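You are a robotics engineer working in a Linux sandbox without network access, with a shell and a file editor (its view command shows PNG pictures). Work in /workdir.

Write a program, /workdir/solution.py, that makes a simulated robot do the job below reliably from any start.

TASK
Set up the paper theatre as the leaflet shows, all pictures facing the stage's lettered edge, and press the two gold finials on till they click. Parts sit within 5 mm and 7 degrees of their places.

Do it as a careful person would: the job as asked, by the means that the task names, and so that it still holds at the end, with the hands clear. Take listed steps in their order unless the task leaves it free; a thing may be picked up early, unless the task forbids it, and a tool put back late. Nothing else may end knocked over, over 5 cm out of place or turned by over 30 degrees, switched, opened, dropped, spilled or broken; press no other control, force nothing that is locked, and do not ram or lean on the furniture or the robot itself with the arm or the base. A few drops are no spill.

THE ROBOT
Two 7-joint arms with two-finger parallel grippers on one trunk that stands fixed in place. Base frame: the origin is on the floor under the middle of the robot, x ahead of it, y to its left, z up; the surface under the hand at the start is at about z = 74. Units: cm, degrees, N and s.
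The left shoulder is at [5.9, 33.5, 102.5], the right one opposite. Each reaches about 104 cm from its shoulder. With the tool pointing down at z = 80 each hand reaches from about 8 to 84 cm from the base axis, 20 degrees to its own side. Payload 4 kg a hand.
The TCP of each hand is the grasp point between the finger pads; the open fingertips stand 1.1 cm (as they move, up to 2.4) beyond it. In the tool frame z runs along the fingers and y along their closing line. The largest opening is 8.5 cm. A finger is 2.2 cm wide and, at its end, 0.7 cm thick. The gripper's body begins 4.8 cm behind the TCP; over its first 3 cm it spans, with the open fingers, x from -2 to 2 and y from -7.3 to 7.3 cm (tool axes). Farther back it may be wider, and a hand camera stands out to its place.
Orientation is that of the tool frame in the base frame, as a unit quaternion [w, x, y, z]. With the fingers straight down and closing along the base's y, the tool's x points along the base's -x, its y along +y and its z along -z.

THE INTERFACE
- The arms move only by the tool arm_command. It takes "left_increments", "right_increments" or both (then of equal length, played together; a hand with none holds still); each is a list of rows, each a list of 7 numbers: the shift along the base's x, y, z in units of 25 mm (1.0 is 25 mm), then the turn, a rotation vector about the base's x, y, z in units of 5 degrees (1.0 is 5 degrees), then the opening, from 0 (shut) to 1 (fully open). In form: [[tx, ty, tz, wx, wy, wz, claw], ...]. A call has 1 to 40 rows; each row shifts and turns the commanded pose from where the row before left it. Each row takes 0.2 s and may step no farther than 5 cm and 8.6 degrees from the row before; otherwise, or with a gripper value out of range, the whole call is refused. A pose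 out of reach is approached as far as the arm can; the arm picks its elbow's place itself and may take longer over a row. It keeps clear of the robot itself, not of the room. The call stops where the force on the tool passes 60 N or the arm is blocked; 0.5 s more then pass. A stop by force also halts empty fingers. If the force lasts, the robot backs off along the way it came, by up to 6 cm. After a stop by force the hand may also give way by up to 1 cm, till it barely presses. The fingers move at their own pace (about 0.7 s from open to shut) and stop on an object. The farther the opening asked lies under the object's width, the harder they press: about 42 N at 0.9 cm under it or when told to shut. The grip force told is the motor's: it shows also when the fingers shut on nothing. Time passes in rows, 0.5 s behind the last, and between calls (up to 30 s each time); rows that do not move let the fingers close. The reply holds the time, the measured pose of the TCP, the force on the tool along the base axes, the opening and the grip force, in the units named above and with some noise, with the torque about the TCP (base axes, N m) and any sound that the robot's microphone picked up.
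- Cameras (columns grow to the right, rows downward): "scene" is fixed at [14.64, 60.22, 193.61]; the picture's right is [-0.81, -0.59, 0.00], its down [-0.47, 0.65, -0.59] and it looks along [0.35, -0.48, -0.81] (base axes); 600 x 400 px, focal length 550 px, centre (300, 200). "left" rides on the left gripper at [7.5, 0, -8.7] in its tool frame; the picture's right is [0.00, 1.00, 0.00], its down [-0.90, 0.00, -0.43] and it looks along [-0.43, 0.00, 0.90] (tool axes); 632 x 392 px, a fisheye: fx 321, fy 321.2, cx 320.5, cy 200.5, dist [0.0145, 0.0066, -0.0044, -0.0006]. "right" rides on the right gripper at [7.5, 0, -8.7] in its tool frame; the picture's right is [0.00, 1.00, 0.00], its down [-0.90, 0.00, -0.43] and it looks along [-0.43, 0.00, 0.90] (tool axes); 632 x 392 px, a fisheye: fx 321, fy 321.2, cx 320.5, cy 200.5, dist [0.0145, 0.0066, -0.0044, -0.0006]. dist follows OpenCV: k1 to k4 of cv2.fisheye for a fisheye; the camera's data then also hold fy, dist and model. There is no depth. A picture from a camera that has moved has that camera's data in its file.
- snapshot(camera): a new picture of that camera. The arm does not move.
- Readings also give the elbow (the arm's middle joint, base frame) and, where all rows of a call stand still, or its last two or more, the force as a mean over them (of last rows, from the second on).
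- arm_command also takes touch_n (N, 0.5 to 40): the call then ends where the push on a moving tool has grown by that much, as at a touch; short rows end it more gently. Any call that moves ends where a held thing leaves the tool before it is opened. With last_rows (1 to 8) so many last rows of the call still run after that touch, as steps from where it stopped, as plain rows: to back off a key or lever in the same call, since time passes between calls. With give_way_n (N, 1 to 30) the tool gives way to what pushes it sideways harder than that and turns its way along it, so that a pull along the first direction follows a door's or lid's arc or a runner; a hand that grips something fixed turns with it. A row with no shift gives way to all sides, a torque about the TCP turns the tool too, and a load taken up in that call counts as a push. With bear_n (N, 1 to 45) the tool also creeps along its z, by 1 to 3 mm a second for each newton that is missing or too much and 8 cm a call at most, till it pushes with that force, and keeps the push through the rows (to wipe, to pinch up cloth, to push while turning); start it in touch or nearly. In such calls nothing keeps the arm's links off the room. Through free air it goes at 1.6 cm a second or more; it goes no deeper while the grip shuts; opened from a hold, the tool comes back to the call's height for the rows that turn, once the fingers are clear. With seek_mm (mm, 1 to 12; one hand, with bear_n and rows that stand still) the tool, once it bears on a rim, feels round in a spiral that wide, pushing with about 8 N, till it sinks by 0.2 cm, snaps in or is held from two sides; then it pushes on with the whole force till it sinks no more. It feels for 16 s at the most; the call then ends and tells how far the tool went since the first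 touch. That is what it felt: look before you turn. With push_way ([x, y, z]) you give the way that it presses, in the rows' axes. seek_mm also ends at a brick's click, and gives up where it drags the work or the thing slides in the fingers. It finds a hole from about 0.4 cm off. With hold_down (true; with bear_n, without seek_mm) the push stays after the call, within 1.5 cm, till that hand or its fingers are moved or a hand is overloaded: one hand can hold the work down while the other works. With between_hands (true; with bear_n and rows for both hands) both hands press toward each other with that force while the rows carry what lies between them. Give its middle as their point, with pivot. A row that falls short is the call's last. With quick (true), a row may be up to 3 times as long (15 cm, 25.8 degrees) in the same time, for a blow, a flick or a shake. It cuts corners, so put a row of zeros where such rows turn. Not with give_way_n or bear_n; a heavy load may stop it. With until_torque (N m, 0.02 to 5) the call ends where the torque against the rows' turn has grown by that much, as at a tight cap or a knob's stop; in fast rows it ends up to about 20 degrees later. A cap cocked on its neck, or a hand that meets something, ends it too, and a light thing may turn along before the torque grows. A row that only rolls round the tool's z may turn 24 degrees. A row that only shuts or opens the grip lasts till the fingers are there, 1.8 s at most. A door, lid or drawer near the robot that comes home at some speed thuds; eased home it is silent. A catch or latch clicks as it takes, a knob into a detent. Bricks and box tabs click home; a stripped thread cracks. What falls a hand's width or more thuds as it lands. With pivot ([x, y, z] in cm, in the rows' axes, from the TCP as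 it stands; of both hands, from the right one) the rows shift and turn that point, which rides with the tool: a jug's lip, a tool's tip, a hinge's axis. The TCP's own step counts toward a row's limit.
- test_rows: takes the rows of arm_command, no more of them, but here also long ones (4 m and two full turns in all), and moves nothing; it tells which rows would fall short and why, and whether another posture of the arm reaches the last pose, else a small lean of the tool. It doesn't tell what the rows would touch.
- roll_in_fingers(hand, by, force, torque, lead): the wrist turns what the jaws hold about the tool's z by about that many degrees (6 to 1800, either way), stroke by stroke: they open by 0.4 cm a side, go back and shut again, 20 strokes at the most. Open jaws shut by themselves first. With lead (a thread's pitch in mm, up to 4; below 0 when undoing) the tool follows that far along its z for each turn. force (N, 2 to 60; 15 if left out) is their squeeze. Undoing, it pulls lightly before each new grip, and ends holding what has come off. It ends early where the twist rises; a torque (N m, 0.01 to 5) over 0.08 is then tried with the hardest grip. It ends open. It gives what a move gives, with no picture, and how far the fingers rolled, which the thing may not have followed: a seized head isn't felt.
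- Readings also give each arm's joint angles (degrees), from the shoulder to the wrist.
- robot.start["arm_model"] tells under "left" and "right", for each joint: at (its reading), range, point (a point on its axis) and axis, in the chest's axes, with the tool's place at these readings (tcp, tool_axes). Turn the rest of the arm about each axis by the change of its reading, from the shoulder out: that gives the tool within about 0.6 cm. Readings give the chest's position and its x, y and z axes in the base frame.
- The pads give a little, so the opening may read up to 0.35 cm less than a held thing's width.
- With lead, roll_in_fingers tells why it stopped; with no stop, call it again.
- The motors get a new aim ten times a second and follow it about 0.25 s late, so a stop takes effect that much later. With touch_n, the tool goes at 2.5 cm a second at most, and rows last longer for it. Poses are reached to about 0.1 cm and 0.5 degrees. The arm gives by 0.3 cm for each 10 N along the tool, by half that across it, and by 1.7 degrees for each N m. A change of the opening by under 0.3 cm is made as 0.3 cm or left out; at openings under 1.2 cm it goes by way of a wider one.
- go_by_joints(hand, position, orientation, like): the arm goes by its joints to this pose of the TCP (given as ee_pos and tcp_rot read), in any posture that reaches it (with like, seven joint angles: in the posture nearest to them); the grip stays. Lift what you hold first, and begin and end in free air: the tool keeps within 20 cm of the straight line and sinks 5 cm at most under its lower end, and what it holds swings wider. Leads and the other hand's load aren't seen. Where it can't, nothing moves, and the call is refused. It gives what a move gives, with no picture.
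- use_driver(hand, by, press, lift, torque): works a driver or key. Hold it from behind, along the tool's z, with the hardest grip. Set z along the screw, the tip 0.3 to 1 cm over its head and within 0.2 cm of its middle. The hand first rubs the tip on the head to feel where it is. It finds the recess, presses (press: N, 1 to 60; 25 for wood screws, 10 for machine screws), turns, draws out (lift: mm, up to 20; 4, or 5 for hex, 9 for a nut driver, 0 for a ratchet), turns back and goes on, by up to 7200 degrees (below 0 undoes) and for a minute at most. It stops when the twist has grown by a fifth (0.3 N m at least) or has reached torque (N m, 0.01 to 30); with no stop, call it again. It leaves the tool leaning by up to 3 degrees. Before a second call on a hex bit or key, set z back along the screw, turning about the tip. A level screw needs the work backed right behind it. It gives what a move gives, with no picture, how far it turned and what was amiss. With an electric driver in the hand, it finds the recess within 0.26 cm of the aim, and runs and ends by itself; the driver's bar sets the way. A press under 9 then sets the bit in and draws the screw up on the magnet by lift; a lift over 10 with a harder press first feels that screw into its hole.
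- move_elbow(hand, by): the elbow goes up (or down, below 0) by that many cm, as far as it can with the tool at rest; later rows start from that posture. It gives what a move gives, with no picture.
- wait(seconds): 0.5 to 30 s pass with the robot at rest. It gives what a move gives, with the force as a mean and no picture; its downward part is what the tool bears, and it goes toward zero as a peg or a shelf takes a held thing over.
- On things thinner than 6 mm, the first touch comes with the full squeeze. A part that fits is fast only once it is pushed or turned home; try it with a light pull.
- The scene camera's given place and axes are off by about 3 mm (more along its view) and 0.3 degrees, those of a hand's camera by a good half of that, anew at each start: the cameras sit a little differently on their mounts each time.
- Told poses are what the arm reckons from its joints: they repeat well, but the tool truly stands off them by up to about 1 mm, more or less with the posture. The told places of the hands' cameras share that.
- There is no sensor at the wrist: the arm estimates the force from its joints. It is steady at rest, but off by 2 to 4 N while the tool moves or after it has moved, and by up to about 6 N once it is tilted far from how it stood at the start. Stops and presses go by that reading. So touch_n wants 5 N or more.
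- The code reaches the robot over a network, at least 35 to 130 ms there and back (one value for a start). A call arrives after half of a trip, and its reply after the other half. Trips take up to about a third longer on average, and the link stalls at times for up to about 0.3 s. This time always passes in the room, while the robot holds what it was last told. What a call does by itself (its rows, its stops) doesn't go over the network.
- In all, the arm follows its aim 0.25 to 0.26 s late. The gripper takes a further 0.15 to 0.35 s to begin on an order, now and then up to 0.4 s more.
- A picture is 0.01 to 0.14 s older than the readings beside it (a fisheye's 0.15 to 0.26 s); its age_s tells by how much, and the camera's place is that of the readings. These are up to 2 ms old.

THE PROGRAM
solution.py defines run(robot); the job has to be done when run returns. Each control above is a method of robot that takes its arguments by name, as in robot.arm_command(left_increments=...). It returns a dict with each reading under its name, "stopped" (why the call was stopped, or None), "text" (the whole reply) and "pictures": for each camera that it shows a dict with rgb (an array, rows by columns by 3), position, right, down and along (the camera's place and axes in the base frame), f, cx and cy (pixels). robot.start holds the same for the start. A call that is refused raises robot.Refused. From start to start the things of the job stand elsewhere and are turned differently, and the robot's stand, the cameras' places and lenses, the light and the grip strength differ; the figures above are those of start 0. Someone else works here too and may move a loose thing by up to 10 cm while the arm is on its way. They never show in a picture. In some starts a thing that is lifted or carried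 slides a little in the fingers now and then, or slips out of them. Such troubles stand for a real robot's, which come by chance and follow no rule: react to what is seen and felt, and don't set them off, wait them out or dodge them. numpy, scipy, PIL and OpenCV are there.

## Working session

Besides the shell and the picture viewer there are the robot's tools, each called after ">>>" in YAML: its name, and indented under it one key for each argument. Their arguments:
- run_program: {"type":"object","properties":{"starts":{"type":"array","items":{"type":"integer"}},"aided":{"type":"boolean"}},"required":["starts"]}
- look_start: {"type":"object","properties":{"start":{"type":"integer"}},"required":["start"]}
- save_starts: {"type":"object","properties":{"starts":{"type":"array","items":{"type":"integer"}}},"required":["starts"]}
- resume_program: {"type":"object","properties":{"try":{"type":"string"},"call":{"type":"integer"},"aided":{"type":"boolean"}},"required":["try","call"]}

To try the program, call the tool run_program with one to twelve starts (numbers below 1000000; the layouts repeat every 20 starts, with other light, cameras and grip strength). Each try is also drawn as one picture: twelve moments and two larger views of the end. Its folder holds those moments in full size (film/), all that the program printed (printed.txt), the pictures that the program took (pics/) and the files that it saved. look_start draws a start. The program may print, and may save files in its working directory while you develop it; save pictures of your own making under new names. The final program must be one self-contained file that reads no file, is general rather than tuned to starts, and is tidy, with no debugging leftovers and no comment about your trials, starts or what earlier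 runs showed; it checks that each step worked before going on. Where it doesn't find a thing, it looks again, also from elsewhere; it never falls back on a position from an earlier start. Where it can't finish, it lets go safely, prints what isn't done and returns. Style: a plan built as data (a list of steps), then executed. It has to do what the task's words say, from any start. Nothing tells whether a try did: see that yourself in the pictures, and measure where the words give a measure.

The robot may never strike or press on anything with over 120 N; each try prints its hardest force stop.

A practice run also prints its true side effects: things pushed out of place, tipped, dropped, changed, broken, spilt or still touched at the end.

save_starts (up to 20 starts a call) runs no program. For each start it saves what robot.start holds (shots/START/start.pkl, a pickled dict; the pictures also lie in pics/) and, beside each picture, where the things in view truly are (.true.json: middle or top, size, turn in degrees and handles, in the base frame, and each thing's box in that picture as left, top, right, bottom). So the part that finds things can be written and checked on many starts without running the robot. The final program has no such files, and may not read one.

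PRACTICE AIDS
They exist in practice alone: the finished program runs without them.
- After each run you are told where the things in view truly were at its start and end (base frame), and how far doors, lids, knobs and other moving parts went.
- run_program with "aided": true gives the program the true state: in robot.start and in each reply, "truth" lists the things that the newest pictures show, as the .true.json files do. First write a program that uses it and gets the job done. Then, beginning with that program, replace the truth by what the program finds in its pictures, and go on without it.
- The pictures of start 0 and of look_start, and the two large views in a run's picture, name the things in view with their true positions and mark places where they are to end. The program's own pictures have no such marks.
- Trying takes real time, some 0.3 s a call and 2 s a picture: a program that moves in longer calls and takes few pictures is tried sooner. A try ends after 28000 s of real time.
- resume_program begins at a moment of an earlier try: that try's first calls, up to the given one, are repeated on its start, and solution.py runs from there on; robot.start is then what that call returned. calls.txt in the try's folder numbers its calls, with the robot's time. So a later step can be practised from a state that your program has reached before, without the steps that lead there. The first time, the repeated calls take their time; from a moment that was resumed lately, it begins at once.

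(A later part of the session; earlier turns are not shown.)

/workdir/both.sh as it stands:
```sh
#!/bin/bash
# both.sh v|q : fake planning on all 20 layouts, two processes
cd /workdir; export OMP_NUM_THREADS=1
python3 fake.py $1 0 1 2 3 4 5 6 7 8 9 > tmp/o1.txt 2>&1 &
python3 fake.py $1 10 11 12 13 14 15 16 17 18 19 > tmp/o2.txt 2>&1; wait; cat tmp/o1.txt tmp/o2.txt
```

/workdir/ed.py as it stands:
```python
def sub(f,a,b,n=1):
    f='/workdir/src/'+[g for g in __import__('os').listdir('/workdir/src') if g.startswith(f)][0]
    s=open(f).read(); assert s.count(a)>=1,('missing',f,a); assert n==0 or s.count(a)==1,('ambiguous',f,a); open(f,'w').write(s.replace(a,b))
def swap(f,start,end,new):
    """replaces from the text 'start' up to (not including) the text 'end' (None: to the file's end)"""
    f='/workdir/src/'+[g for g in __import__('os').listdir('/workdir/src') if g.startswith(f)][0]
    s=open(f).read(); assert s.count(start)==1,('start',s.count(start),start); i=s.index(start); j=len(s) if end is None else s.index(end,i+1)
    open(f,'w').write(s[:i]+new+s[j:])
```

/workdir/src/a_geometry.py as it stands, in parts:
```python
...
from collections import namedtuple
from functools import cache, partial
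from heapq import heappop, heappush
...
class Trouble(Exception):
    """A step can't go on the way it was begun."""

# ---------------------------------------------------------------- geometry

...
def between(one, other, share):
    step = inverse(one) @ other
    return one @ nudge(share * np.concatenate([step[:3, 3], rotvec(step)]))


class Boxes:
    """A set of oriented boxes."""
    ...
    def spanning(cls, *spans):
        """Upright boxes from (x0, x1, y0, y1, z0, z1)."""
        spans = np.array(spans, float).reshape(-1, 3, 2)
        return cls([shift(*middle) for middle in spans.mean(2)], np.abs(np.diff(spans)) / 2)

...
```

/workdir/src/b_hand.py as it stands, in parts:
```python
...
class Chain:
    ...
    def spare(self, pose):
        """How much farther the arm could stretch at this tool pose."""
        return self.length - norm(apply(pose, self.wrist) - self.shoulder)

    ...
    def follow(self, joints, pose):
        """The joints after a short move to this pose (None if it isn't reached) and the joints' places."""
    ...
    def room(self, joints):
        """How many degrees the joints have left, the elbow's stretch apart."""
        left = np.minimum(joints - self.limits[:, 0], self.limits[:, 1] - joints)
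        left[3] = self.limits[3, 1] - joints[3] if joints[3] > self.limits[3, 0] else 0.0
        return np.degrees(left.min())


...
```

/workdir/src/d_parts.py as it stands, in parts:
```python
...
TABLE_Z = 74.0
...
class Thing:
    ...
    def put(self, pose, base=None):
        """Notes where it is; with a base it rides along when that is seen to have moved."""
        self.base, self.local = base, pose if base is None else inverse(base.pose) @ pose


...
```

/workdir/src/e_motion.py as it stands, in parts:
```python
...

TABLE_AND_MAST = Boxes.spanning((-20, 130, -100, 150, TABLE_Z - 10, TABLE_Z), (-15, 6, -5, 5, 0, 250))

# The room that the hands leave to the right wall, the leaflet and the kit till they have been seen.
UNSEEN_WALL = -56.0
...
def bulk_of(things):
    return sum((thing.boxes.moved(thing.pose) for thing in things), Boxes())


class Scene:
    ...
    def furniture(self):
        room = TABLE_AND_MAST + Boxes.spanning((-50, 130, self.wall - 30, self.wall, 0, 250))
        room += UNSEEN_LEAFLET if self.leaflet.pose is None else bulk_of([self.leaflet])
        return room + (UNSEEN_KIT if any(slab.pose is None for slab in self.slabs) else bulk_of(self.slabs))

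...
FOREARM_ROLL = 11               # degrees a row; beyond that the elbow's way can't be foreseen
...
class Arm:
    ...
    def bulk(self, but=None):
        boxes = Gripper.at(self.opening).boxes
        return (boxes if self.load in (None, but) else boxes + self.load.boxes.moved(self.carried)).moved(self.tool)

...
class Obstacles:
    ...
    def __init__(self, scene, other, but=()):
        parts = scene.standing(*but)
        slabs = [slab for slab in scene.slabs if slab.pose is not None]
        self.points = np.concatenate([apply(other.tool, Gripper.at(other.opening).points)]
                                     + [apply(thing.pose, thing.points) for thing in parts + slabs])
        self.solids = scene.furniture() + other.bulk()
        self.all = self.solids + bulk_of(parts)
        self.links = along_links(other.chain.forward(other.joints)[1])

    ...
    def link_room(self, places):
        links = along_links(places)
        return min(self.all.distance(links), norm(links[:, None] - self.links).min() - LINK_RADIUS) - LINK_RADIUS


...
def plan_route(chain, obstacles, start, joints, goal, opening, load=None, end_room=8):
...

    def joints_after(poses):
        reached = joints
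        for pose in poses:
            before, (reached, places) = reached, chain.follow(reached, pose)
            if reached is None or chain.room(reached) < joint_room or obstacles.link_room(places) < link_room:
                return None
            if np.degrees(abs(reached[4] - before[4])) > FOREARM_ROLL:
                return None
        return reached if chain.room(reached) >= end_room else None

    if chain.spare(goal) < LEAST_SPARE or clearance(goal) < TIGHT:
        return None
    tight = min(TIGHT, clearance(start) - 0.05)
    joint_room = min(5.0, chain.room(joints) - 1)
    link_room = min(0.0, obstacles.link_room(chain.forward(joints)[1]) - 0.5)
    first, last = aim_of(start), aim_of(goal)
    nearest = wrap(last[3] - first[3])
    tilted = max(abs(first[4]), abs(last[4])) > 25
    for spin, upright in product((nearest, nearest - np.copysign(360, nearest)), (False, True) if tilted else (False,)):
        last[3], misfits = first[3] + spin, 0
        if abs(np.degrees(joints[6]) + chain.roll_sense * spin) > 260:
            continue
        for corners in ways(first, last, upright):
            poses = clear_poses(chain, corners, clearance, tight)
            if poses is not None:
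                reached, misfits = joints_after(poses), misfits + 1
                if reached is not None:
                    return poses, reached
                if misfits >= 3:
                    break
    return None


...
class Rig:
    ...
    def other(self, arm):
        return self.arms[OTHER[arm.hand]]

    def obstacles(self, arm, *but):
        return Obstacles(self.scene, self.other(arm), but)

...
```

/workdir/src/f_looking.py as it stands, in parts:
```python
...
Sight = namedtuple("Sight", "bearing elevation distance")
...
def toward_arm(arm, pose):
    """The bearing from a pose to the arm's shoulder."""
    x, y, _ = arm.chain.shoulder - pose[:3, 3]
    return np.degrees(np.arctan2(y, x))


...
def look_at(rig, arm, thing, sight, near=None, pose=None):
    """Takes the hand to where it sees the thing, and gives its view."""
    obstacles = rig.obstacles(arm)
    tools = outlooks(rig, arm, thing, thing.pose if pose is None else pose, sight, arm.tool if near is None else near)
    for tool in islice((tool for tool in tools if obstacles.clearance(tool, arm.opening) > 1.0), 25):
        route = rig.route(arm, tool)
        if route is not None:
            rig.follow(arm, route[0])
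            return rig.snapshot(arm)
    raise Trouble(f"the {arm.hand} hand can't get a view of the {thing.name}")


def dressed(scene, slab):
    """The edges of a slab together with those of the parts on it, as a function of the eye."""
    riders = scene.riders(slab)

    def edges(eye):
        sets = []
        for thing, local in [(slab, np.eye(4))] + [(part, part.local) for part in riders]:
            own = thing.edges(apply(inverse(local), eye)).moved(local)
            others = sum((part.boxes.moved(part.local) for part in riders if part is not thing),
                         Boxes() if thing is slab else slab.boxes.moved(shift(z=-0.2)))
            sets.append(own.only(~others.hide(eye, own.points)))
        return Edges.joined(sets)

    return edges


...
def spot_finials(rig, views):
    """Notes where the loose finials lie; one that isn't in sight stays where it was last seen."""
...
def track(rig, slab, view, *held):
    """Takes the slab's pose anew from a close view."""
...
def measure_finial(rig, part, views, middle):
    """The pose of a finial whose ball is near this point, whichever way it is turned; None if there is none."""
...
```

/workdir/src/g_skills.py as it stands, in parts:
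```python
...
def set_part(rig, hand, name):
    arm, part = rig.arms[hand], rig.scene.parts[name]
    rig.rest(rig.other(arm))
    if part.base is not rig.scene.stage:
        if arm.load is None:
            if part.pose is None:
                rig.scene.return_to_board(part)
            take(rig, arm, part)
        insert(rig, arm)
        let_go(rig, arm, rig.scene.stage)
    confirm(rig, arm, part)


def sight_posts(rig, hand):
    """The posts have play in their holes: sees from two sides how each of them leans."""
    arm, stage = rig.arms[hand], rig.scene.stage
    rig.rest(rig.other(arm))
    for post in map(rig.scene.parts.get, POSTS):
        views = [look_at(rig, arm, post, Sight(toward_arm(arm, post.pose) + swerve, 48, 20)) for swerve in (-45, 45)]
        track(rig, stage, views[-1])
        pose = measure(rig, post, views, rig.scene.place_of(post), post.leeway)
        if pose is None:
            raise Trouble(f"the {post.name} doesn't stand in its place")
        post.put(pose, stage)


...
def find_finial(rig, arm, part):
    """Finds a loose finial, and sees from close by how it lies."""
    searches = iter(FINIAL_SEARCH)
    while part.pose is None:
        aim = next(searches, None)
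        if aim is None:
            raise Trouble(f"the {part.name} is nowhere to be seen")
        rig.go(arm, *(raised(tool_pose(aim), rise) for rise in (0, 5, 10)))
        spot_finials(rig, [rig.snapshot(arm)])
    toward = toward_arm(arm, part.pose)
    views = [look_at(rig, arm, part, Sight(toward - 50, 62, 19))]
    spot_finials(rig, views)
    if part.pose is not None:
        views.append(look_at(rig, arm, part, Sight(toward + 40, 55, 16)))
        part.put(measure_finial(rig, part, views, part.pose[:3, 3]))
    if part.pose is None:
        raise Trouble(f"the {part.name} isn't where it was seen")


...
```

```bash
cd /workdir && cat > tmp/e.py <<'E'
from ed import *
swap('e','    def joints_after','    if chain.spare(goal) < LEAST','''    def paced(poses):
        rows, reached = [], joints
        for before, pose in zip([start, *poses], poses):
            earlier, (reached, places) = reached, chain.follow(reached, pose)
            if reached is None or chain.room(reached) < joint_room or obstacles.link_room(places) < link_room:
                return None
            count = int(np.degrees(abs(reached[4] - earlier[4])) / FOREARM_ROLL) + 1
            if count > 3:
                return None
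            rows += [between(before, pose, index / count) for index in range(1, count)] + [pose]
        return (rows, reached) if chain.room(reached) >= end_room else None

''')
sub('e','''                reached, misfits = joints_after(poses), misfits + 1
                if reached is not None:
                    return poses, reached
''','''                route, misfits = paced(poses), misfits + 1
                if route is not None:
                    return route
''')
sub('e','np.degrees(joints[6]) + chain.roll_sense','np.degrees(joints[6] + joints[4] * np.cos(joints[5])) + chain.roll_sense')
sub('e','''        self.solids = scene.furniture() + other.bulk()
        self.all = self.solids + bulk_of(parts)
''','''        solids = scene.furniture() + other.bulk()
        self.solids, self.all = solids + SHOULDERS, solids + bulk_of(parts)
''')
sub('e','''(-15, 6, -5, 5, 0, 250))
''','''(-15, 6, -5, 5, 0, 250))
SHOULDERS = Boxes.spanning((-5, 17, -50, 50, TABLE_Z, 115))
''')
sub('f','''def dressed(''','''def views_of(rig, arm, thing, swerves, elevation, distance):
    """Views of a thing from those of these sides that the hand can get to, counted from the arm's own side."""
    for swerve in swerves:
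        with suppress(Unseen):
            yield look_at(rig, arm, thing, Sight(toward_arm(arm, thing.pose) + swerve, elevation, distance))


def dressed(''')
sub('f','''    raise Trouble(f"the {arm.hand} hand can't get a view''','''    raise Unseen(f"the {arm.hand} hand can't get a view''')
sub('a','''# ---------------------------------------------------------------- geometry''','''class Unseen(Trouble):
    """A thing can't be seen from the side that was asked for."""


# ---------------------------------------------------------------- geometry''')
sub('a','from functools','from contextlib import suppress\nfrom functools')
swap('g','    toward = toward_arm(arm, part.pose)\n    views = [look_at','    if part.pose is None:\n        raise Trouble(f"the {part.name} isn\'t where','''    sides = views_of(rig, arm, part, (-50, 40, 130, -140, -95, 85) if part.pose[0, 3] > 45 else (-110, 150, 70, -60), 58, 17)
    views = list(islice(sides, 1))
    spot_finials(rig, views)
    if part.pose is not None:
        part.put(measure_finial(rig, part, views + list(islice(sides, 1)), part.pose[:3, 3]))
''')
sub('g','''[look_at(rig, arm, post, Sight(toward_arm(arm, post.pose) + swerve, 48, 20)) for swerve in (-45, 45)]
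        track(rig, stage, views[-1])
''','''list(islice(views_of(rig, arm, post, (-45, 45, -110, 110), 48, 20), 2))
        for view in views[-1:]:
            track(rig, stage, view)
''')
E
PYTHONPATH=$PYTHONPATH:/workdir python3 tmp/e.py; sed -n '/^def fit_pose/,/^def fit_mount/p' src/c_vision.py; time SEED=1 FIRST=16 ./both.sh v > tmp/all.txt; grep -E "^start|TROUBLE|Error" tmp/all.txt | cut -c1-200
```

```text
def fit_pose(edges_of, pose, views, leeway, spans=(0.5, 0.25, 0.1), screens=None):
    """Refines a pose till the thing's edges lie on those in the pictures.

    edges_of gives the edges seen from an eye in the thing's frame. leeway is how far the pose may be off
    in each of its six freedoms (0: not at all).
    """
    leeway = np.array(leeway, float)
    free = leeway > 0
    values, first = np.zeros(free.sum()), pose

    def pose_at(values):
        six = np.zeros(6)
        six[free] = values * leeway[free]
        return first @ nudge(six)

    for span in spans:
        marks = [mark_edges(view, edges_of(apply(inverse(pose), view.eye)), pose, span, screens) for view in views]
        if sum(len(mark.points) for mark in marks) < 4:
            break
        scales = [max(0.7, 0.4 * span * mark.view.lens["f"] / norm(mark.view.eye - pose[:3, 3])) for mark in marks]

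        def residuals(values):
            trial = pose_at(values)
            return np.concatenate([softened(misses(mark, trial), scale) * mark.weights
                                   for mark, scale in zip(marks, scales)] + [values])

        values = least_squares(residuals, values, method="lm", max_nfev=25 * (1 + len(values)), xtol=1e-4, ftol=1e-5).x
        pose = pose_at(values)
    return Fit.of(pose, marks)


def fit_mount(edges_of, pose, views, mount):
start 0: robot 190 s, cpu 15 s, snaps 30 elbows 2 lays 3 []
start 1: robot 201 s, cpu 23 s, snaps 27 elbows 3 lays 2 []
start 2: robot 175 s, cpu 21 s, snaps 27 elbows 1 lays 2 []
start 3: robot 167 s, cpu 12 s, snaps 27 elbows 3 lays 2 []
start 4: robot 177 s, cpu 31 s, snaps 27 elbows 3 lays 2 []
start 5: robot 170 s, cpu 16 s, snaps 27 elbows 2 lays 2 []
start 6: robot 189 s, cpu 23 s, snaps 27 elbows 2 lays 2 []
start 7: robot 220 s, cpu 36 s, snaps 30 elbows 3 lays 3 []
start 8: robot 135 s, cpu 9 s, snaps 24 elbows 2 lays 1 []
start 9: robot 203 s, cpu 26 s, snaps 30 elbows 3 lays 3 []
start 10: robot 178 s, cpu 19 s, snaps 27 elbows 2 lays 2 []
start 11: robot 216 s, cpu 16 s, snaps 30 elbows 6 lays 3 []
start 12: robot 171 s, cpu 18 s, snaps 27 elbows 3 lays 2 []
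start 13: robot 158 s, cpu 9 s, snaps 27 elbows 2 lays 2 []
start 14: robot 211 s, cpu 22 s, snaps 30 elbows 4 lays 3 []
start 15: robot 149 s, cpu 10 s, snaps 27 elbows 1 lays 2 []
start 16: robot 163 s, cpu 15 s, snaps 27 elbows 3 lays 2 []
start 17: robot 168 s, cpu 16 s, snaps 27 elbows 3 lays 2 []
start 18: robot 158 s, cpu 22 s, snaps 27 elbows 1 lays 2 []
start 19: robot 170 s, cpu 14 s, snaps 27 elbows 2 lays 2 []
real	3m34.311s
user	6m16.393s
sys	0m0.827s
```

```bash
cd /workdir && cat src/z_debug.py | cut -c1-220; cat tmp/short.py; cat build.sh
```

```text
# ================================================================ DEBUG LAYER
import pickle, time, traceback, base64, zlib
np.set_printoptions(precision=2, suppress=True, linewidth=200)
DBG = dict(call=0, t=0.0, snap=0, truth={}, rig=None, step=0)
_logf = open("log.txt", "w")


def log(*a, show=False):
    s = f"[{DBG['call']:3d} {DBG['t']:5.0f}] " + " ".join(str(x) for x in a)
    _logf.write(s + "\n"); _logf.flush()
    if show: print(s)


def state_of(rig):
    sc = rig.scene
    things = [sc.leaflet, *sc.slabs, *sc.parts.values()]
    return dict(wall=sc.wall, step=DBG['step'], call=DBG['call'],
                things={t.name: (t.base and t.base.name, t.local) for t in things},
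                arms={h: dict(tool=a.tool, joints=a.joints, opening=a.opening, asked=a.asked, sent=a.sent, mount=a.mount, camera=a.camera,
                              load=a.load and a.load.name, carried=a.carried) for h, a in rig.arms.items()})


def restore(rig, st, readings=True):
    sc = rig.scene
    things = {t.name: t for t in [sc.leaflet, *sc.slabs, *sc.parts.values()]}
    sc.wall = st['wall']
    for n, (b, l) in st['things'].items():
        things[n].base, things[n].local = things.get(b), l
    for h, d in st['arms'].items():
        for k, v in d.items():
            if readings or k not in ('tool', 'joints', 'opening'):
                setattr(rig.arms[h], k, things.get(v) if k == 'load' else v)


class Spy:
    def __init__(self, robot):
        self.r, self.Refused, self.start = robot, robot.Refused, robot.start
        DBG['first'] = {k: v for k, v in robot.start.items()}
        pickle.dump(DBG['first'], open("first.pkl", "wb"))

    def __getattr__(self, name):
        def call(**kw):
            rep = getattr(self.r, name)(**kw)
            DBG['call'] += 1
            DBG['t'] = rep.get('time', DBG['t'])
            for t in rep.get('truth', []) if isinstance(rep.get('truth'), list) else (rep.get('truth') or {}).get('things', []):
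                DBG['truth'].setdefault(t['name'], {})[DBG['call']] = DBG['truth'].get(t['name'], {}).get(DBG['call'], []) + [t]
            if name == 'snapshot':
                DBG['snap'] += 1
                pic = rep['pictures'][kw['camera']]
                pickle.dump(dict(picture=pic, camera=kw['camera'], state=state_of(DBG['rig']), truth=rep.get('truth')), open(f"s{DBG['call']:04d}.pkl", "wb"))
                log('snapshot', kw['camera'])
            else:
                h = kw.get('hand') or ('left' if 'left_increments' in kw else 'right')
                opts = {k: v for k, v in kw.items() if 'increments' not in k}
                extra = {k: v for k, v in rep.items() if not k.startswith(('left', 'right', 'chest')) and k not in ('time', 'stopped', 'text', 'pictures', 'truth')}
                log(name[:4], h[0], len(kw.get(h + '_increments', [])), opts or '', aim_of(pose_of(rep[h + '_ee_pos'], rep[h + '_tcp_rot'])),
                    'F', np.array(rep[h + '_wrist_force']).round(1), 'M', np.array(rep[h + '_moment']), 'op', rep[h + '_opening'], rep[h + '_grasp_force'], extra or '',
                    ('STOP ' + rep['stopped']) if rep['stopped'] else '')
                if (extra or rep['stopped'] or 'seek_mm' in opts) and DBG.get('texts', 0) < 40:
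                    DBG['texts'] = DBG.get('texts', 0) + 1
                    log('TEXT', repr(rep['text'][:400]))
            return rep
        return call


def true_of(name):
    key = [k for k in DBG['truth'] if name.split()[-1 if 'post' in name or 'finial' in name else 0] in k]
    if not key: return None
    c = max(DBG['truth'][key[0]])
    return [(c, t['centre'], t['yaw'], t['tilt']) for t in DBG['truth'][key[0]][c]]


def overlay(tag, view, edges):
    im = cv2.resize(np.ascontiguousarray(view.lens['rgb'][:, :, ::-1]), None, fx=2, fy=2, interpolation=cv2.INTER_CUBIC)
    if len(edges.points):
        for u in view.project(edges.only(view.sees(edges.points)).points):
            cv2.circle(im, (int(2 * u[0] + 1), int(2 * u[1] + 1)), 1, (255, 255, 0), -1)
    cv2.imwrite(f"o{DBG['call']:04d}_{tag}.jpg", im)


_fit_pose = fit_pose
def fit_pose(edges_of, pose, views, leeway, spans=(0.5, 0.25, 0.1), screens=None):
    fit = _fit_pose(edges_of, pose, views, leeway, spans, screens)
    import sys
    who = sys._getframe(1).f_code.co_name
    if who not in ('<genexpr>', 'find_slabs', 'find_room', '<listcomp>', 'calibrate'):
        d = inverse(pose) @ fit.pose
        name = getattr(getattr(edges_of, '__self__', None), 'name', 'slab')
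        log('fit', who, name, f"share {fit.share:.2f} n {fit.count}", 'moved', d[:3, 3], rotvec(d), 'at', fit.pose[:3, 3], round(yaw_of(fit.pose), 1),
            '' if name == 'slab' else true_of(name) or '')
        overlay(name.replace(' ', '_'), views[-1], edges_of(apply(inverse(fit.pose), views[-1].eye)).moved(fit.pose))
    return fit


_fit_mount = fit_mount
def fit_mount(*a):
    mount, fit = _fit_mount(*a)
    log('mount', mount, f"share {fit.share:.2f} n {fit.count}", fit.pose[:3, 3], round(yaw_of(fit.pose), 2), true_of('stage') or '')
    return mount, fit


_Trouble_init = Trouble.__init__
def _tinit(self, *a):
    Exception.__init__(self, *a)
    log('TROUBLE', *a)
Trouble.__init__ = _tinit

_Rig_init = Rig.__init__
def _rinit(self, robot):
    _Rig_init(self, robot)
    DBG['rig'] = self
    if RESUME is not None:
        restore(self, RESUME, readings=False)
Rig.__init__ = _rinit
RESUME = None


def traced(index, action):
    def step(rig, *arguments):
        DBG['step'] = index
        pickle.dump(state_of(rig), open(f"step{index:02d}_c{DBG['call']:04d}.pkl", "wb"))
        log('STEP', index, action.__name__, *arguments, f'cpu {time.process_time():.0f}')
        return action(rig, *arguments)
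    step.__name__, step.__doc__ = action.__name__, action.__doc__
    return step


_run = run
def run(robot):
    first = 0 if RESUME is None else RESUME['step']
    if RESUME is not None:
        DBG['call'] = RESUME['call']
    PLAN[:] = [(traced(i, step[0]), *step[1:]) for i, step in enumerate(PLAN) if i >= first]
    try:
        _run(Spy(robot))
    except Exception:
        log(traceback.format_exc(), show=True)
    log('END', f'cpu {time.process_time():.0f}', show=True)
PLAN[:] = PLAN[:2] + PLAN[12:]
#!/bin/bash
# build.sh [extra files...]: joins the sources into solution.py
cd /workdir && cat src/[a-h]_*.py "$@" > solution.py && python3 -m py_compile solution.py
```

```bash
cd /workdir && cat > tmp/e.py <<'E'
from ed import *
sub('g','''    views = list(islice(sides, 1))
    spot_finials(rig, views)
    if part.pose is not None:
''','''    views = list(islice(sides, 1))
    spot_finials(rig, views)
    if views and part.pose is not None:
''')
E
PYTHONPATH=$PYTHONPATH:/workdir python3 tmp/e.py; ./build.sh src/z_debug.py tmp/short.py
```

```text
(no output)
```

>>> run_program:
  starts: [0,3,4,7,8,11,14,18]
  aided: true

```text
start 0: the program ran to its end; ended at 398 s after 212 calls; force stops 0; side effects: th knob0 is still touched; picture: runs/013_start0/film.png
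truly, at the start (base frame, cm): theatre stage middle [62.5, -2.2, 75.5], turned 176.0 degrees; sky backdrop cut-out middle [72.8, 27.1, 82.6], turned -86.0 degrees; apple tree cut-out middle [73.7, -29.7, 80.7], turned -109.0 degrees; cottage cut-out middle [65.3, 20.0, 79.5], turned -86.0 degrees; fir tree cut-out middle [64.5, 31.0, 80.8], turned -86.0 degrees; pink flower cut-out middle [65.8, -27.0, 78.9], turned -109.0 degrees; sunflower cut-out middle [57.6, 28.9, 78.9], turned -86.0 degrees; tulip cut-out middle [58.4, 18.5, 78.8], turned -86.0 degrees; toadstool cut-out middle [51.2, 21.4, 77.2], turned -86.0 degrees; snail cut-out middle [57.8, -24.2, 77.1], turned -109.0 degrees; theatre post middle [72.2, -38.8, 83.9], turned -109.0 degrees; theatre post middle [65.6, -36.5, 83.9], turned -109.0 degrees; theatre arch middle [59.8, -42.7, 79.1], turned 161.0 degrees; gold finial middle [78.1, -31.6, 76.6], turned -38.0 degrees; gold finial middle [66.3, -52.6, 75.2], turned -74.0 degrees; slotted scenery board middle [61.8, 26.3, 74.8], turned -86.0 degrees
truly, at the end (base frame, cm): theatre stage middle [62.5, -2.2, 75.5], turned 176.0 degrees; sky backdrop cut-out middle [72.8, 27.1, 82.6], turned -86.0 degrees; apple tree cut-out middle [73.6, -29.7, 80.7], turned -109.0 degrees; cottage cut-out middle [65.3, 20.0, 79.5], turned -86.0 degrees; fir tree cut-out middle [64.5, 31.0, 80.8], turned -86.0 degrees; pink flower cut-out middle [65.8, -27.0, 78.9], turned -109.0 degrees; sunflower cut-out middle [57.6, 28.9, 78.9], turned -86.0 degrees; tulip cut-out middle [58.4, 18.5, 78.8], turned -86.0 degrees; toadstool cut-out middle [51.2, 21.4, 77.2], turned -86.0 degrees; snail cut-out middle [57.8, -24.2, 77.1], turned -109.0 degrees; theatre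 post middle [75.4, 4.8, 84.3], turned -131.0 degrees; theatre post middle [50.5, 6.4, 84.3], turned -104.0 degrees; theatre arch middle [63.0, 5.6, 93.9], turned 176.0 degrees; gold finial middle [51.6, 4.8, 96.1], turned -39.0 degrees; gold finial middle [50.5, 6.4, 93.9], turned -58.0 degrees; slotted scenery board middle [61.8, 26.3, 74.8], turned -86.0 degrees
the right arm fell short
the first finial isn't where it was seen
the first finial isn't where it was seen
the peg for the first finial isn't to be seen
[212   398] END cpu 49

start 3: the program ran to its end; ended at 225 s after 114 calls; force stops 0; side effects: none; picture: runs/013_start3/film.png
truly, at the start (base frame, cm): theatre stage middle [56.0, -0.8, 75.5], turned -153.0 degrees; sky backdrop cut-out middle [75.1, 31.9, 82.6], turned -88.0 degrees; apple tree cut-out middle [74.1, -24.0, 80.7], turned -90.0 degrees; cottage cut-out middle [67.4, 25.1, 79.5], turned -88.0 degrees; fir tree cut-out middle [67.0, 36.1, 80.8], turned -88.0 degrees; pink flower cut-out middle [65.8, -24.0, 78.9], turned -90.0 degrees; sunflower cut-out middle [60.0, 34.4, 78.9], turned -88.0 degrees; tulip cut-out middle [60.4, 23.9, 78.8], turned -88.0 degrees; toadstool cut-out middle [53.3, 27.2, 77.2], turned -88.0 degrees; snail cut-out middle [57.3, -24.0, 77.1], turned -90.0 degrees; theatre post middle [75.8, -33.0, 83.9], turned -90.0 degrees; theatre post middle [68.8, -33.0, 83.9], turned -90.0 degrees; theatre arch middle [65.3, -40.8, 79.1], turned -180.0 degrees; gold finial middle [50.9, -22.1, 76.6], turned 152.0 degrees; gold finial middle [57.0, -34.9, 76.6], turned 64.0 degrees; slotted scenery board middle [64.1, 31.6, 74.8], turned -88.0 degrees
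truly, at the end (base frame, cm): theatre stage middle [56.0, -0.8, 75.5], turned -153.0 degrees; sky backdrop cut-out middle [75.1, 31.9, 82.6], turned -88.0 degrees; apple tree cut-out middle [74.1, -24.0, 80.7], turned -90.0 degrees; cottage cut-out middle [67.4, 25.1, 79.5], turned -88.0 degrees; fir tree cut-out middle [67.0, 36.1, 80.8], turned -88.0 degrees; pink flower cut-out middle [65.8, -24.0, 78.9], turned -90.0 degrees; sunflower cut-out middle [60.0, 34.4, 78.9], turned -88.0 degrees; tulip cut-out middle [60.4, 23.9, 78.8], turned -88.0 degrees; toadstool cut-out middle [53.3, 27.2, 77.2], turned -88.0 degrees; snail cut-out middle [57.3, -24.0, 77.1], turned -90.0 degrees; theatre post middle [63.5, 11.9, 84.3], turned -94.0 degrees; theatre post middle [41.3, 0.5, 84.3], turned -92.0 degrees; theatre arch middle [52.4, 6.2, 93.9], turned -153.0 degrees; gold finial middle [53.3, -24.1, 76.8], turned -165.0 degrees; gold finial middle [41.3, 0.5, 93.9], turned -36.0 degrees; arch parts board middle [65.3, -32.5, 75.4], turned -90.0 degrees
the second finial isn't where it was seen
the right hand has no free way
the right hand has no free way
the right hand has no free way
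[114   225] END cpu 33

start 4: the program ran to its end; ended at 219 s after 77 calls; force stops 0; side effects: none; picture: runs/013_start4/film.png
truly, at the start (base frame, cm): theatre stage middle [62.8, 3.2, 75.5], turned 162.0 degrees; sky backdrop cut-out middle [75.4, 35.9, 82.6], turned -90.0 degrees; apple tree cut-out middle [66.4, -21.6, 80.7], turned -100.0 degrees; cottage cut-out middle [67.4, 29.4, 79.5], turned -90.0 degrees; fir tree cut-out middle [67.4, 40.4, 80.8], turned -90.0 degrees; pink flower cut-out middle [58.2, -20.2, 78.9], turned -100.0 degrees; sunflower cut-out middle [60.4, 39.0, 78.9], turned -90.0 degrees; tulip cut-out middle [60.4, 28.5, 78.8], turned -90.0 degrees; toadstool cut-out middle [53.4, 32.0, 77.2], turned -90.0 degrees; snail cut-out middle [49.8, -18.7, 77.1], turned -100.0 degrees; theatre post middle [66.5, -30.8, 83.9], turned -100.0 degrees; theatre post middle [59.6, -29.6, 83.9], turned -100.0 degrees; theatre arch middle [54.7, -36.6, 79.1], turned 170.0 degrees; gold finial middle [52.2, -39.6, 76.6], turned 147.0 degrees; gold finial middle [62.0, -22.2, 76.6], turned 7.0 degrees; arch parts board middle [56.2, -28.4, 75.4], turned -100.0 degrees
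truly, at the end (base frame, cm): theatre stage middle [62.8, 3.2, 75.5], turned 162.0 degrees; sky backdrop cut-out middle [75.4, 35.9, 82.6], turned -90.0 degrees; apple tree cut-out middle [66.4, -21.6, 80.7], turned -100.0 degrees; cottage cut-out middle [67.4, 29.4, 79.5], turned -90.0 degrees; fir tree cut-out middle [67.4, 40.4, 80.8], turned -90.0 degrees; pink flower cut-out middle [58.2, -20.2, 78.9], turned -100.0 degrees; sunflower cut-out middle [60.4, 39.0, 78.9], turned -90.0 degrees; tulip cut-out middle [60.4, 28.5, 78.8], turned -90.0 degrees; toadstool cut-out middle [53.4, 32.0, 77.2], turned -90.0 degrees; snail cut-out middle [49.8, -18.7, 77.1], turned -100.0 degrees; theatre post middle [77.1, 6.7, 84.3], turned -159.0 degrees; theatre post middle [53.4, 14.6, 84.3], turned -99.0 degrees; theatre arch middle [54.7, -36.6, 79.1], turned 170.0 degrees; gold finial middle [52.2, -39.6, 76.6], turned 147.0 degrees; gold finial middle [62.0, -22.2, 76.6], turned 7.0 degrees; arch parts board middle [56.2, -28.5, 75.4], turned -100.0 degrees
the right hand finds no grip for the arch
the right hand finds no grip for the arch
the right hand finds no grip for the arch
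the right hand finds no grip for the arch
[ 77   219] END cpu 117

start 7: the program ran to its end; ended at 456 s after 204 calls; force stops 0; side effects: none; picture: runs/013_start7/film.png
truly, at the start (base frame, cm): theatre stage middle [63.3, -1.9, 75.5], turned -97.0 degrees; sky backdrop cut-out middle [71.5, 32.8, 82.6], turned -89.0 degrees; apple tree cut-out middle [74.1, -24.0, 80.7], turned -90.0 degrees; cottage cut-out middle [63.6, 26.2, 79.5], turned -89.0 degrees; fir tree cut-out middle [63.5, 37.2, 80.8], turned -89.0 degrees; pink flower cut-out middle [65.8, -24.0, 78.9], turned -90.0 degrees; sunflower cut-out middle [56.5, 35.7, 78.9], turned -89.0 degrees; tulip cut-out middle [56.6, 25.2, 78.8], turned -89.0 degrees; toadstool cut-out middle [49.6, 28.6, 77.2], turned -89.0 degrees; snail cut-out middle [57.3, -24.0, 77.1], turned -90.0 degrees; theatre post middle [75.8, -33.0, 83.9], turned -90.0 degrees; theatre post middle [68.8, -33.0, 83.9], turned -90.0 degrees; theatre arch middle [65.3, -40.8, 79.1], turned -180.0 degrees; gold finial middle [74.4, -46.6, 75.2], turned -117.0 degrees; gold finial middle [52.8, -26.4, 76.6], turned 129.0 degrees; slotted scenery board middle [60.5, 32.7, 74.8], turned -89.0 degrees
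truly, at the end (base frame, cm): theatre stage middle [63.3, -1.9, 75.5], turned -97.0 degrees; sky backdrop cut-out middle [71.5, 32.8, 82.6], turned -89.0 degrees; apple tree cut-out middle [74.1, -24.0, 80.7], turned -90.0 degrees; cottage cut-out middle [63.6, 26.2, 79.5], turned -89.0 degrees; fir tree cut-out middle [63.5, 37.2, 80.8], turned -89.0 degrees; pink flower cut-out middle [65.8, -24.0, 78.9], turned -90.0 degrees; sunflower cut-out middle [56.5, 35.7, 78.9], turned -89.0 degrees; tulip cut-out middle [56.6, 25.2, 78.8], turned -89.0 degrees; toadstool cut-out middle [49.6, 28.6, 77.2], turned -89.0 degrees; snail cut-out middle [57.3, -24.0, 77.1], turned -90.0 degrees; theatre post middle [57.1, 11.4, 84.3], turned -98.0 degrees; theatre post middle [54.0, -13.4, 84.3], turned -97.0 degrees; theatre arch middle [55.6, -1.0, 93.9], turned -97.0 degrees; gold finial middle [57.1, 11.4, 93.9], turned -40.0 degrees; gold finial middle [54.0, -13.4, 93.9], turned -80.0 degrees; slotted scenery board middle [60.5, 32.7, 74.8], turned -89.0 degrees
the right arm fell short
the second finial isn't where it was seen
the right hand has no free way
the right hand has no free way
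[204   456] END cpu 80

start 8: the program ran to its end; ended at 250 s after 120 calls; force stops 0; side effects: none; picture: runs/013_start8/film.png
truly, at the start (base frame, cm): theatre stage middle [62.4, -1.9, 75.5], turned -12.0 degrees; sky backdrop cut-out middle [76.1, 33.2, 82.6], turned -91.0 degrees; apple tree cut-out middle [71.6, -26.6, 80.7], turned -94.0 degrees; cottage cut-out middle [68.0, 26.8, 79.5], turned -91.0 degrees; fir tree cut-out middle [68.2, 37.8, 80.8], turned -91.0 degrees; pink flower cut-out middle [63.3, -25.9, 78.9], turned -94.0 degrees; sunflower cut-out middle [61.2, 36.5, 78.9], turned -91.0 degrees; tulip cut-out middle [61.0, 26.0, 78.8], turned -91.0 degrees; toadstool cut-out middle [54.0, 29.6, 77.2], turned -91.0 degrees; snail cut-out middle [54.8, -25.3, 77.1], turned -94.0 degrees; theatre post middle [72.5, -35.7, 83.9], turned -94.0 degrees; theatre post middle [65.6, -35.2, 83.9], turned -94.0 degrees; theatre arch middle [61.5, -42.7, 79.1], turned 176.0 degrees; gold finial middle [49.6, -46.5, 76.7], turned -117.0 degrees; gold finial middle [59.5, -18.5, 75.3], turned 98.0 degrees; arch parts board middle [62.1, -34.4, 75.4], turned -94.0 degrees
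truly, at the end (base frame, cm): theatre stage middle [62.4, -1.9, 75.5], turned -12.0 degrees; sky backdrop cut-out middle [76.1, 33.2, 82.6], turned -91.0 degrees; apple tree cut-out middle [71.6, -26.6, 80.7], turned -94.0 degrees; cottage cut-out middle [68.0, 26.8, 79.5], turned -91.0 degrees; fir tree cut-out middle [68.2, 37.8, 80.8], turned -91.0 degrees; pink flower cut-out middle [63.4, -26.0, 78.9], turned -94.0 degrees; sunflower cut-out middle [61.2, 36.5, 78.9], turned -91.0 degrees; tulip cut-out middle [61.0, 26.0, 78.8], turned -91.0 degrees; toadstool cut-out middle [54.0, 29.6, 77.2], turned -91.0 degrees; snail cut-out middle [54.8, -25.3, 77.1], turned -94.0 degrees; theatre post middle [48.5, -7.0, 84.3], turned -92.0 degrees; theatre post middle [73.0, -12.2, 84.3], turned -113.0 degrees; theatre arch middle [60.7, -9.6, 93.9], turned -12.0 degrees; gold finial middle [49.6, -46.3, 76.6], turned -135.0 degrees; arch parts board middle [62.1, -34.4, 75.4], turned -94.0 degrees; slotted scenery board middle [65.1, 33.4, 74.8], turned -91.0 degrees
the right arm fell short
the first finial isn't where it was seen
the first finial isn't where it was seen
the first finial isn't where it was seen
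[120   250] END cpu 26

start 11: the program ran to its end; ended at 461 s after 237 calls; force stops 0; side effects: none; picture: runs/013_start11/film.png
truly, at the start (base frame, cm): theatre stage middle [66.6, 2.3, 75.5], turned -91.0 degrees; sky backdrop cut-out middle [75.3, 37.3, 82.6], turned -94.0 degrees; apple tree cut-out middle [73.1, -20.8, 80.7], turned -89.0 degrees; cottage cut-out middle [66.9, 31.3, 79.5], turned -94.0 degrees; fir tree cut-out middle [67.6, 42.3, 80.8], turned -94.0 degrees; pink flower cut-out middle [64.7, -20.9, 78.9], turned -89.0 degrees; sunflower cut-out middle [60.5, 41.3, 78.9], turned -94.0 degrees; tulip cut-out middle [59.8, 30.8, 78.8], turned -94.0 degrees; toadstool cut-out middle [53.1, 34.8, 77.2], turned -94.0 degrees; snail cut-out middle [56.2, -21.0, 77.1], turned -89.0 degrees; theatre post middle [74.8, -29.8, 83.9], turned -89.0 degrees; theatre post middle [67.8, -29.9, 83.9], turned -89.0 degrees; theatre arch middle [64.4, -37.7, 79.1], turned -179.0 degrees; gold finial middle [69.3, -18.6, 76.6], turned 75.0 degrees; gold finial middle [61.6, -21.5, 76.6], turned 42.0 degrees; arch parts board middle [64.3, -29.4, 75.4], turned -89.0 degrees
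truly, at the end (base frame, cm): theatre stage middle [66.6, 2.3, 75.5], turned -91.0 degrees; sky backdrop cut-out middle [75.3, 37.3, 82.6], turned -94.0 degrees; apple tree cut-out middle [73.3, -20.8, 80.7], turned -89.0 degrees; cottage cut-out middle [66.9, 31.3, 79.5], turned -94.0 degrees; fir tree cut-out middle [67.6, 42.3, 80.8], turned -94.0 degrees; pink flower cut-out middle [64.7, -20.9, 78.9], turned -89.0 degrees; sunflower cut-out middle [60.5, 41.3, 78.9], turned -94.0 degrees; tulip cut-out middle [59.8, 30.8, 78.8], turned -94.0 degrees; toadstool cut-out middle [53.1, 34.8, 77.2], turned -94.0 degrees; snail cut-out middle [56.3, -21.0, 77.1], turned -89.0 degrees; theatre post middle [58.9, 14.9, 84.3], turned -92.0 degrees; theatre post middle [58.6, -10.1, 84.3], turned -92.0 degrees; theatre arch middle [58.7, 2.4, 93.9], turned -91.0 degrees; gold finial middle [58.6, -10.1, 93.9], turned -80.0 degrees; gold finial middle [58.9, 14.9, 94.1], turned 150.0 degrees; arch parts board middle [64.4, -29.4, 75.4], turned -89.0 degrees
the right hand has no free way to the first finial
the second finial slipped out of the fingers
the right arm fell short
the second finial isn't where it was seen
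the right hand has no free way
[237   461] END cpu 54

start 14: the program ran to its end; ended at 265 s after 144 calls; force stops 0; side effects: none; picture: runs/013_start14/film.png
truly, at the start (base frame, cm): theatre stage middle [62.1, 2.5, 75.5], turned -87.0 degrees; sky backdrop cut-out middle [70.6, 39.0, 82.6], turned -78.0 degrees; apple tree cut-out middle [73.0, -22.9, 80.7], turned -94.0 degrees; cottage cut-out middle [64.1, 31.0, 79.5], turned -78.0 degrees; fir tree cut-out middle [61.9, 41.8, 80.8], turned -78.0 degrees; pink flower cut-out middle [64.7, -22.2, 78.9], turned -94.0 degrees; sunflower cut-out middle [55.3, 38.9, 78.9], turned -78.0 degrees; tulip cut-out middle [57.4, 28.6, 78.8], turned -78.0 degrees; toadstool cut-out middle [49.9, 30.6, 77.2], turned -78.0 degrees; snail cut-out middle [56.2, -21.6, 77.1], turned -94.0 degrees; theatre post middle [74.0, -32.0, 83.9], turned -94.0 degrees; theatre post middle [67.0, -31.5, 83.9], turned -94.0 degrees; theatre arch middle [62.9, -39.0, 79.1], turned 176.0 degrees; gold finial middle [58.8, -28.6, 76.6], turned 136.0 degrees; gold finial middle [87.3, -35.3, 75.0], turned 118.0 degrees; slotted scenery board middle [59.9, 36.8, 74.8], turned -78.0 degrees
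truly, at the end (base frame, cm): theatre stage middle [62.1, 2.5, 75.5], turned -87.0 degrees; sky backdrop cut-out middle [70.6, 39.0, 82.6], turned -78.0 degrees; apple tree cut-out middle [73.0, -22.9, 80.7], turned -94.0 degrees; cottage cut-out middle [64.1, 31.0, 79.5], turned -78.0 degrees; fir tree cut-out middle [61.9, 41.8, 80.8], turned -78.0 degrees; pink flower cut-out middle [64.7, -22.2, 78.9], turned -94.0 degrees; sunflower cut-out middle [55.3, 38.9, 78.9], turned -78.0 degrees; tulip cut-out middle [57.4, 28.6, 78.8], turned -78.0 degrees; toadstool cut-out middle [49.9, 30.6, 77.2], turned -78.0 degrees; snail cut-out middle [56.2, -21.6, 77.1], turned -94.0 degrees; theatre post middle [53.6, 14.5, 84.3], turned -94.0 degrees; theatre post middle [54.9, -10.4, 84.3], turned -87.0 degrees; theatre arch middle [54.3, 2.1, 93.9], turned -87.0 degrees; gold finial middle [54.9, -10.4, 93.9], turned -145.0 degrees; gold finial middle [87.3, -35.3, 75.0], turned 118.0 degrees; arch parts board middle [63.5, -30.7, 75.4], turned -94.0 degrees
the first finial has moved
the first finial slipped out of the fingers
the right arm fell short
the first finial isn't where it was seen
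[144   265] END cpu 38

start 18: the program ran to its end; ended at 323 s after 164 calls; force stops 0; side effects: th knob1 is still touched; picture: runs/013_start18/film.png
truly, at the start (base frame, cm): theatre stage middle [55.4, -2.9, 75.5], turned -16.0 degrees; sky backdrop cut-out middle [72.5, 31.9, 82.6], turned -82.0 degrees; apple tree cut-out middle [74.1, -24.1, 80.7], turned -90.0 degrees; cottage cut-out middle [65.5, 24.4, 79.5], turned -82.0 degrees; fir tree cut-out middle [64.0, 35.3, 80.8], turned -82.0 degrees; pink flower cut-out middle [65.8, -24.1, 78.9], turned -90.0 degrees; sunflower cut-out middle [57.3, 32.9, 78.9], turned -82.0 degrees; tulip cut-out middle [58.7, 22.5, 78.8], turned -82.0 degrees; toadstool cut-out middle [51.3, 25.0, 77.2], turned -82.0 degrees; snail cut-out middle [57.3, -24.1, 77.1], turned -90.0 degrees; theatre post middle [75.8, -33.1, 83.9], turned -90.0 degrees; theatre post middle [68.8, -33.1, 83.9], turned -90.0 degrees; theatre arch middle [65.3, -40.9, 79.1], turned 180.0 degrees; gold finial middle [47.0, -29.0, 75.0], turned 125.0 degrees; gold finial middle [56.5, -29.6, 76.6], turned -170.0 degrees; slotted scenery board middle [61.6, 30.4, 74.8], turned -82.0 degrees
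truly, at the end (base frame, cm): theatre stage middle [55.4, -2.9, 75.5], turned -16.0 degrees; sky backdrop cut-out middle [72.5, 31.9, 82.6], turned -82.0 degrees; apple tree cut-out middle [74.1, -24.1, 80.7], turned -90.0 degrees; cottage cut-out middle [65.5, 24.4, 79.5], turned -82.0 degrees; fir tree cut-out middle [64.0, 35.3, 80.8], turned -82.0 degrees; pink flower cut-out middle [65.8, -24.1, 78.9], turned -90.0 degrees; sunflower cut-out middle [57.3, 32.9, 78.9], turned -82.0 degrees; tulip cut-out middle [58.7, 22.5, 78.8], turned -82.0 degrees; toadstool cut-out middle [51.3, 25.0, 77.2], turned -82.0 degrees; snail cut-out middle [57.3, -24.1, 77.1], turned -90.0 degrees; theatre post middle [41.2, -6.9, 84.3], turned -78.0 degrees; theatre post middle [65.2, -13.9, 84.3], turned -97.0 degrees; theatre arch middle [53.3, -10.4, 93.9], turned -16.0 degrees; gold finial middle [65.2, -13.9, 93.9], turned 172.0 degrees; gold finial middle [66.4, -15.5, 96.0], turned -114.0 degrees; arch parts board middle [65.3, -32.6, 75.4], turned -90.0 degrees
the right arm fell short
the first finial isn't where it was seen
the peg for the first finial isn't to be seen
the peg for the first finial isn't to be seen
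[164   322] END cpu 50
```

```bash
cd /workdir && for s in 0 8 18 14; do echo "== $s"; grep -B4 -m1 "fell short" runs/013_start$s/log.txt | cut -c1-260; done; echo; grep -A22 -m1 "fell short" runs/013_start8/log.txt | cut -c1-250
```

```text
== 0
[131   243] arm_ r 8 {'bear_n': 22, 'push_way': [0, 0, -1]} [ 50.24   7.02  95.63 131.63 -20.41  -0.71] F [-1.2  0.7 22.8] M [-0.29  0.12 -0.04] op 2.12 42.0 {'heard': 'snap'} 
[131   243] TEXT 'time: 243.4\nleft_ee_pos: [39.98, 39.98, 105.0]\nleft_tcp_rot: [0.0, -0.5, 0.866, 0.001]\nleft_wrist_force: [-2.1, -0.7, -0.7]\nleft_mean force: [-2.07, -0.71, -0.55]\nleft_moment: [-0.04, -0.19, 0.08]\nleft_opening: 8.51\nleft_grasp_force: 0
[132   245] arm_ r 1  [ 50.18   7.01  95.66 131.71 -20.33  -0.28] F [-0.5  0.4 -0.8] M [ 0.05 -0.12 -0.01] op 2.84 0.1  
[133   248] arm_ r 11  [ 38.55   1.09  97.44 131.54 -19.72   0.34] F [0.9 0.2 1.1] M [0.14 0.25 0.19] op 2.84 0.1  
[133   248] TROUBLE the right arm fell short
== 8
[ 86   171] arm_ r 8 {'bear_n': 22, 'push_way': [0, 0, -1]} [  72.92  -12.29   95.48 -146.94  -21.09    0.25] F [-1.1 -0.6 19.8] M [ 0.05 -0.3   0.02] op 2.11 34.8 {'heard': 'snap'} 
[ 86   171] TEXT 'time: 170.7\nleft_ee_pos: [40.01, 40.01, 105.06]\nleft_tcp_rot: [0.001, -0.498, 0.867, -0.001]\nleft_wrist_force: [-0.4, -0.1, -0.4]\nleft_mean force: [-0.4, -0.08, -0.37]\nleft_moment: [0.02, -0.07, -0.12]\nleft_opening: 8.53\nleft_grasp_for
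[ 87   172] arm_ r 1  [  72.97  -12.35   95.42 -146.82  -20.98    0.24] F [-0.4  0.7  0.9] M [-0.25 -0.09 -0.14] op 2.86 0.2  
[ 88   175] arm_ r 8  [  64.98  -15.73  100.63 -146.91  -18.86   -0.04] F [-0.7  0.5 -0.8] M [-0.01 -0.31 -0.11] op 2.86 0.1  
[ 88   175] TROUBLE the right arm fell short
== 18
[100   184] arm_ r 8 {'bear_n': 22, 'push_way': [0, 0, -1]} [ 65.71 -14.3   95.57 -61.11 -20.12   1.24] F [-0.6  1.9 21.7] M [-0.13  0.    0.13] op 2.09 43.0 {'heard': 'snap'} 
[100   184] TEXT 'time: 183.7\nleft_ee_pos: [39.97, 40.03, 105.01]\nleft_tcp_rot: [-0.001, -0.5, 0.866, -0.002]\nleft_wrist_force: [-2.0, 0.1, -2.8]\nleft_mean force: [-2.01, 0.11, -2.77]\nleft_moment: [0.21, -0.43, 0.01]\nleft_opening: 8.53\nleft_grasp_force:
[101   185] arm_ r 1  [ 65.69 -14.33  95.49 -61.1  -19.96   1.2 ] F [-1.6  1.3 -1. ] M [-0.1  -0.14  0.1 ] op 2.81 0.1  
[102   188] arm_ r 9  [ 57.12 -24.28  99.34 -61.5    0.06  -0.77] F [-0.4  2.8 -2.2] M [-0.45  0.03  0.03] op 2.81 0.0  
[102   188] TROUBLE the right arm fell short
== 14
[131   243] arm_ r 8 {'bear_n': 22, 'push_way': [0, 0, -1]} [ 55.17 -10.62  95.71 -87.29 -10.38   0.57] F [-0.8  1.  21.4] M [-0.07 -0.03  0.02] op 2.12 42.9 {'heard': 'snap'} 
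[131   243] TEXT 'time: 242.7\nleft_ee_pos: [39.94, 40.02, 105.04]\nleft_tcp_rot: [-0.002, -0.501, 0.866, 0.0]\nleft_wrist_force: [-0.6, 0.7, -0.2]\nleft_mean force: [-0.62, 0.81, -0.25]\nleft_moment: [-0.25, -0.05, -0.1]\nleft_opening: 8.52\nleft_grasp_force:
[132   245] arm_ r 1  [ 55.08 -10.67  95.76 -87.34 -10.21   0.24] F [ 0.   1.8 -1.8] M [-0.12 -0.14  0.05] op 2.83 0.1  
[133   248] arm_ r 12  [ 41.37 -21.1   94.71 -87.19 -19.65  -0.58] F [-1.2  1.1 -0.5] M [-0.07 -0.16  0.02] op 2.83 0.0  
[133   248] TROUBLE the right arm fell short

[ 88   175] TROUBLE the right arm fell short
[ 89   179] arm_ r 21  [ 51.92 -19.04 104.01  -0.02   5.27  -0.34] F [ 0.6  0.9 -0.4] M [-0.1   0.01 -0.09] op 2.86 0.0  
[ 90   181] arm_ r 1  [ 51.92 -19.04 104.    -0.02   5.27  -0.34] F [ 0.5  0.9 -0.5] M [-0.11  0.   -0.09] op 8.47 0.1  
[ 91   184] arm_ l 10  [ 52.06  17.   103.99   0.12   5.16   0.11] F [-0.1  1.   0. ] M [-0.15  0.04 -0.14] op 8.53 0.1  
[ 92   184] snapshot left
[ 93   184] snapshot right
[ 94   184] snapshot scene
[ 94   184] fit gold_balls slab share 0.94 n 15 moved [-0.15 -0.13  0.02] [0. 0. 0.] at [ 49.65 -47.33  75.11] 0.0 
[ 94   184] STEP 6 press_finial right first finial cpu 16
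[ 95   190] arm_ l 10  [ 39.99  39.99 104.93  59.9   -0.06  -0.1 ] F [0.4 0.7 0.7] M [-0.13 -0.13 -0.01] op 8.53 0.1  
[ 96   192] arm_ r 8  [ 75.84  -7.25 102.58  -0.11  20.04   0.02] F [-0.2 -0.3  0.2] M [ 0.12 -0.06 -0.02] op 8.47 0.0  
[ 97   192] snapshot right
[ 98   194] arm_ r 5  [ 78.61 -19.67 102.58  -0.11  20.04   0.02] F [ 0.6  1.5 -0.1] M [-0.24  0.06 -0.07] op 8.47 0.0  
[ 99   194] snapshot right
[ 99   194] fit measure_finial slab share 0.64 n 36 moved [-0.37 -0.16  0.32] [0. 0. 0.] at [ 73.02 -12.11  94.13] 0.0 
[ 99   194] fit measure_finial first finial share 0.65 n 37 moved [-0.01 -0.01  0.05] [ 1.05 -8.36  0.  ] at [ 73.01 -12.12  94.18] -0.1 [(99, [49.6, -46.3, 76.6], -135.0, 95), (99, [73.0, -12.2, 93.9], 24.0, 0)]
[ 99   194] fit measure_finial first finial share 0.75 n 41 moved [-0.01  0.02  0.03] [ 2.44  4.05 -0.  ] at [ 73.01 -12.12  94.16] 137.6 [(99, [49.6, -46.3, 76.6], -135.0, 95), (99, [73.0, -12.2, 93.9], 24.0, 0)]
[ 99   194] fit measure_finial first finial share 0.74 n 40 moved [ 0.   -0.01  0.06] [-3.05 -4.47  0.  ] at [ 73.01 -12.13  94.18] -84.9 [(99, [49.6, -46.3, 76.6], -135.0, 95), (99, [73.0, -12.2, 93.9], 24.0, 0)]
[ 99   194] fit measure_finial first finial share 0.76 n 39 moved [-0.    0.02  0.04] [-0.28 -4.58 -0.  ] at [ 73.01 -12.13  94.16] -170.0 [(99, [49.6, -46.3, 76.6], -135.0, 95), (99, [73.0, -12.2, 93.9], 24.0, 0)]
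[ 99   194] fit measure_finial first finial share 0.62 n 5 moved [ 0.05 -0.1   0.  ] [0. 0. 0.] at [ 73.07 -12.21  78.5 ] 0.0 [(99, [49.6, -46.3, 76.6], -135.0, 95), (99, [73.0, -12.2, 93.9], 24.0, 0)]
[ 99   194] TROUBLE the first finial isn't where it was seen
[100   197] arm_ r 8  [ 51.96 -18.99 104.04  -0.11   5.04   0.12] F [-0.2  0.5  0.3] M [ 0.01 -0.06 -0.11] op 8.47 0.1  
[101   200] arm_ l 10  [ 52.07  16.91 103.98   0.01   5.04   0.23] F [0.  0.2 0.5] M [-0.16  0.05 -0.09] op 8.53 0.0  
```

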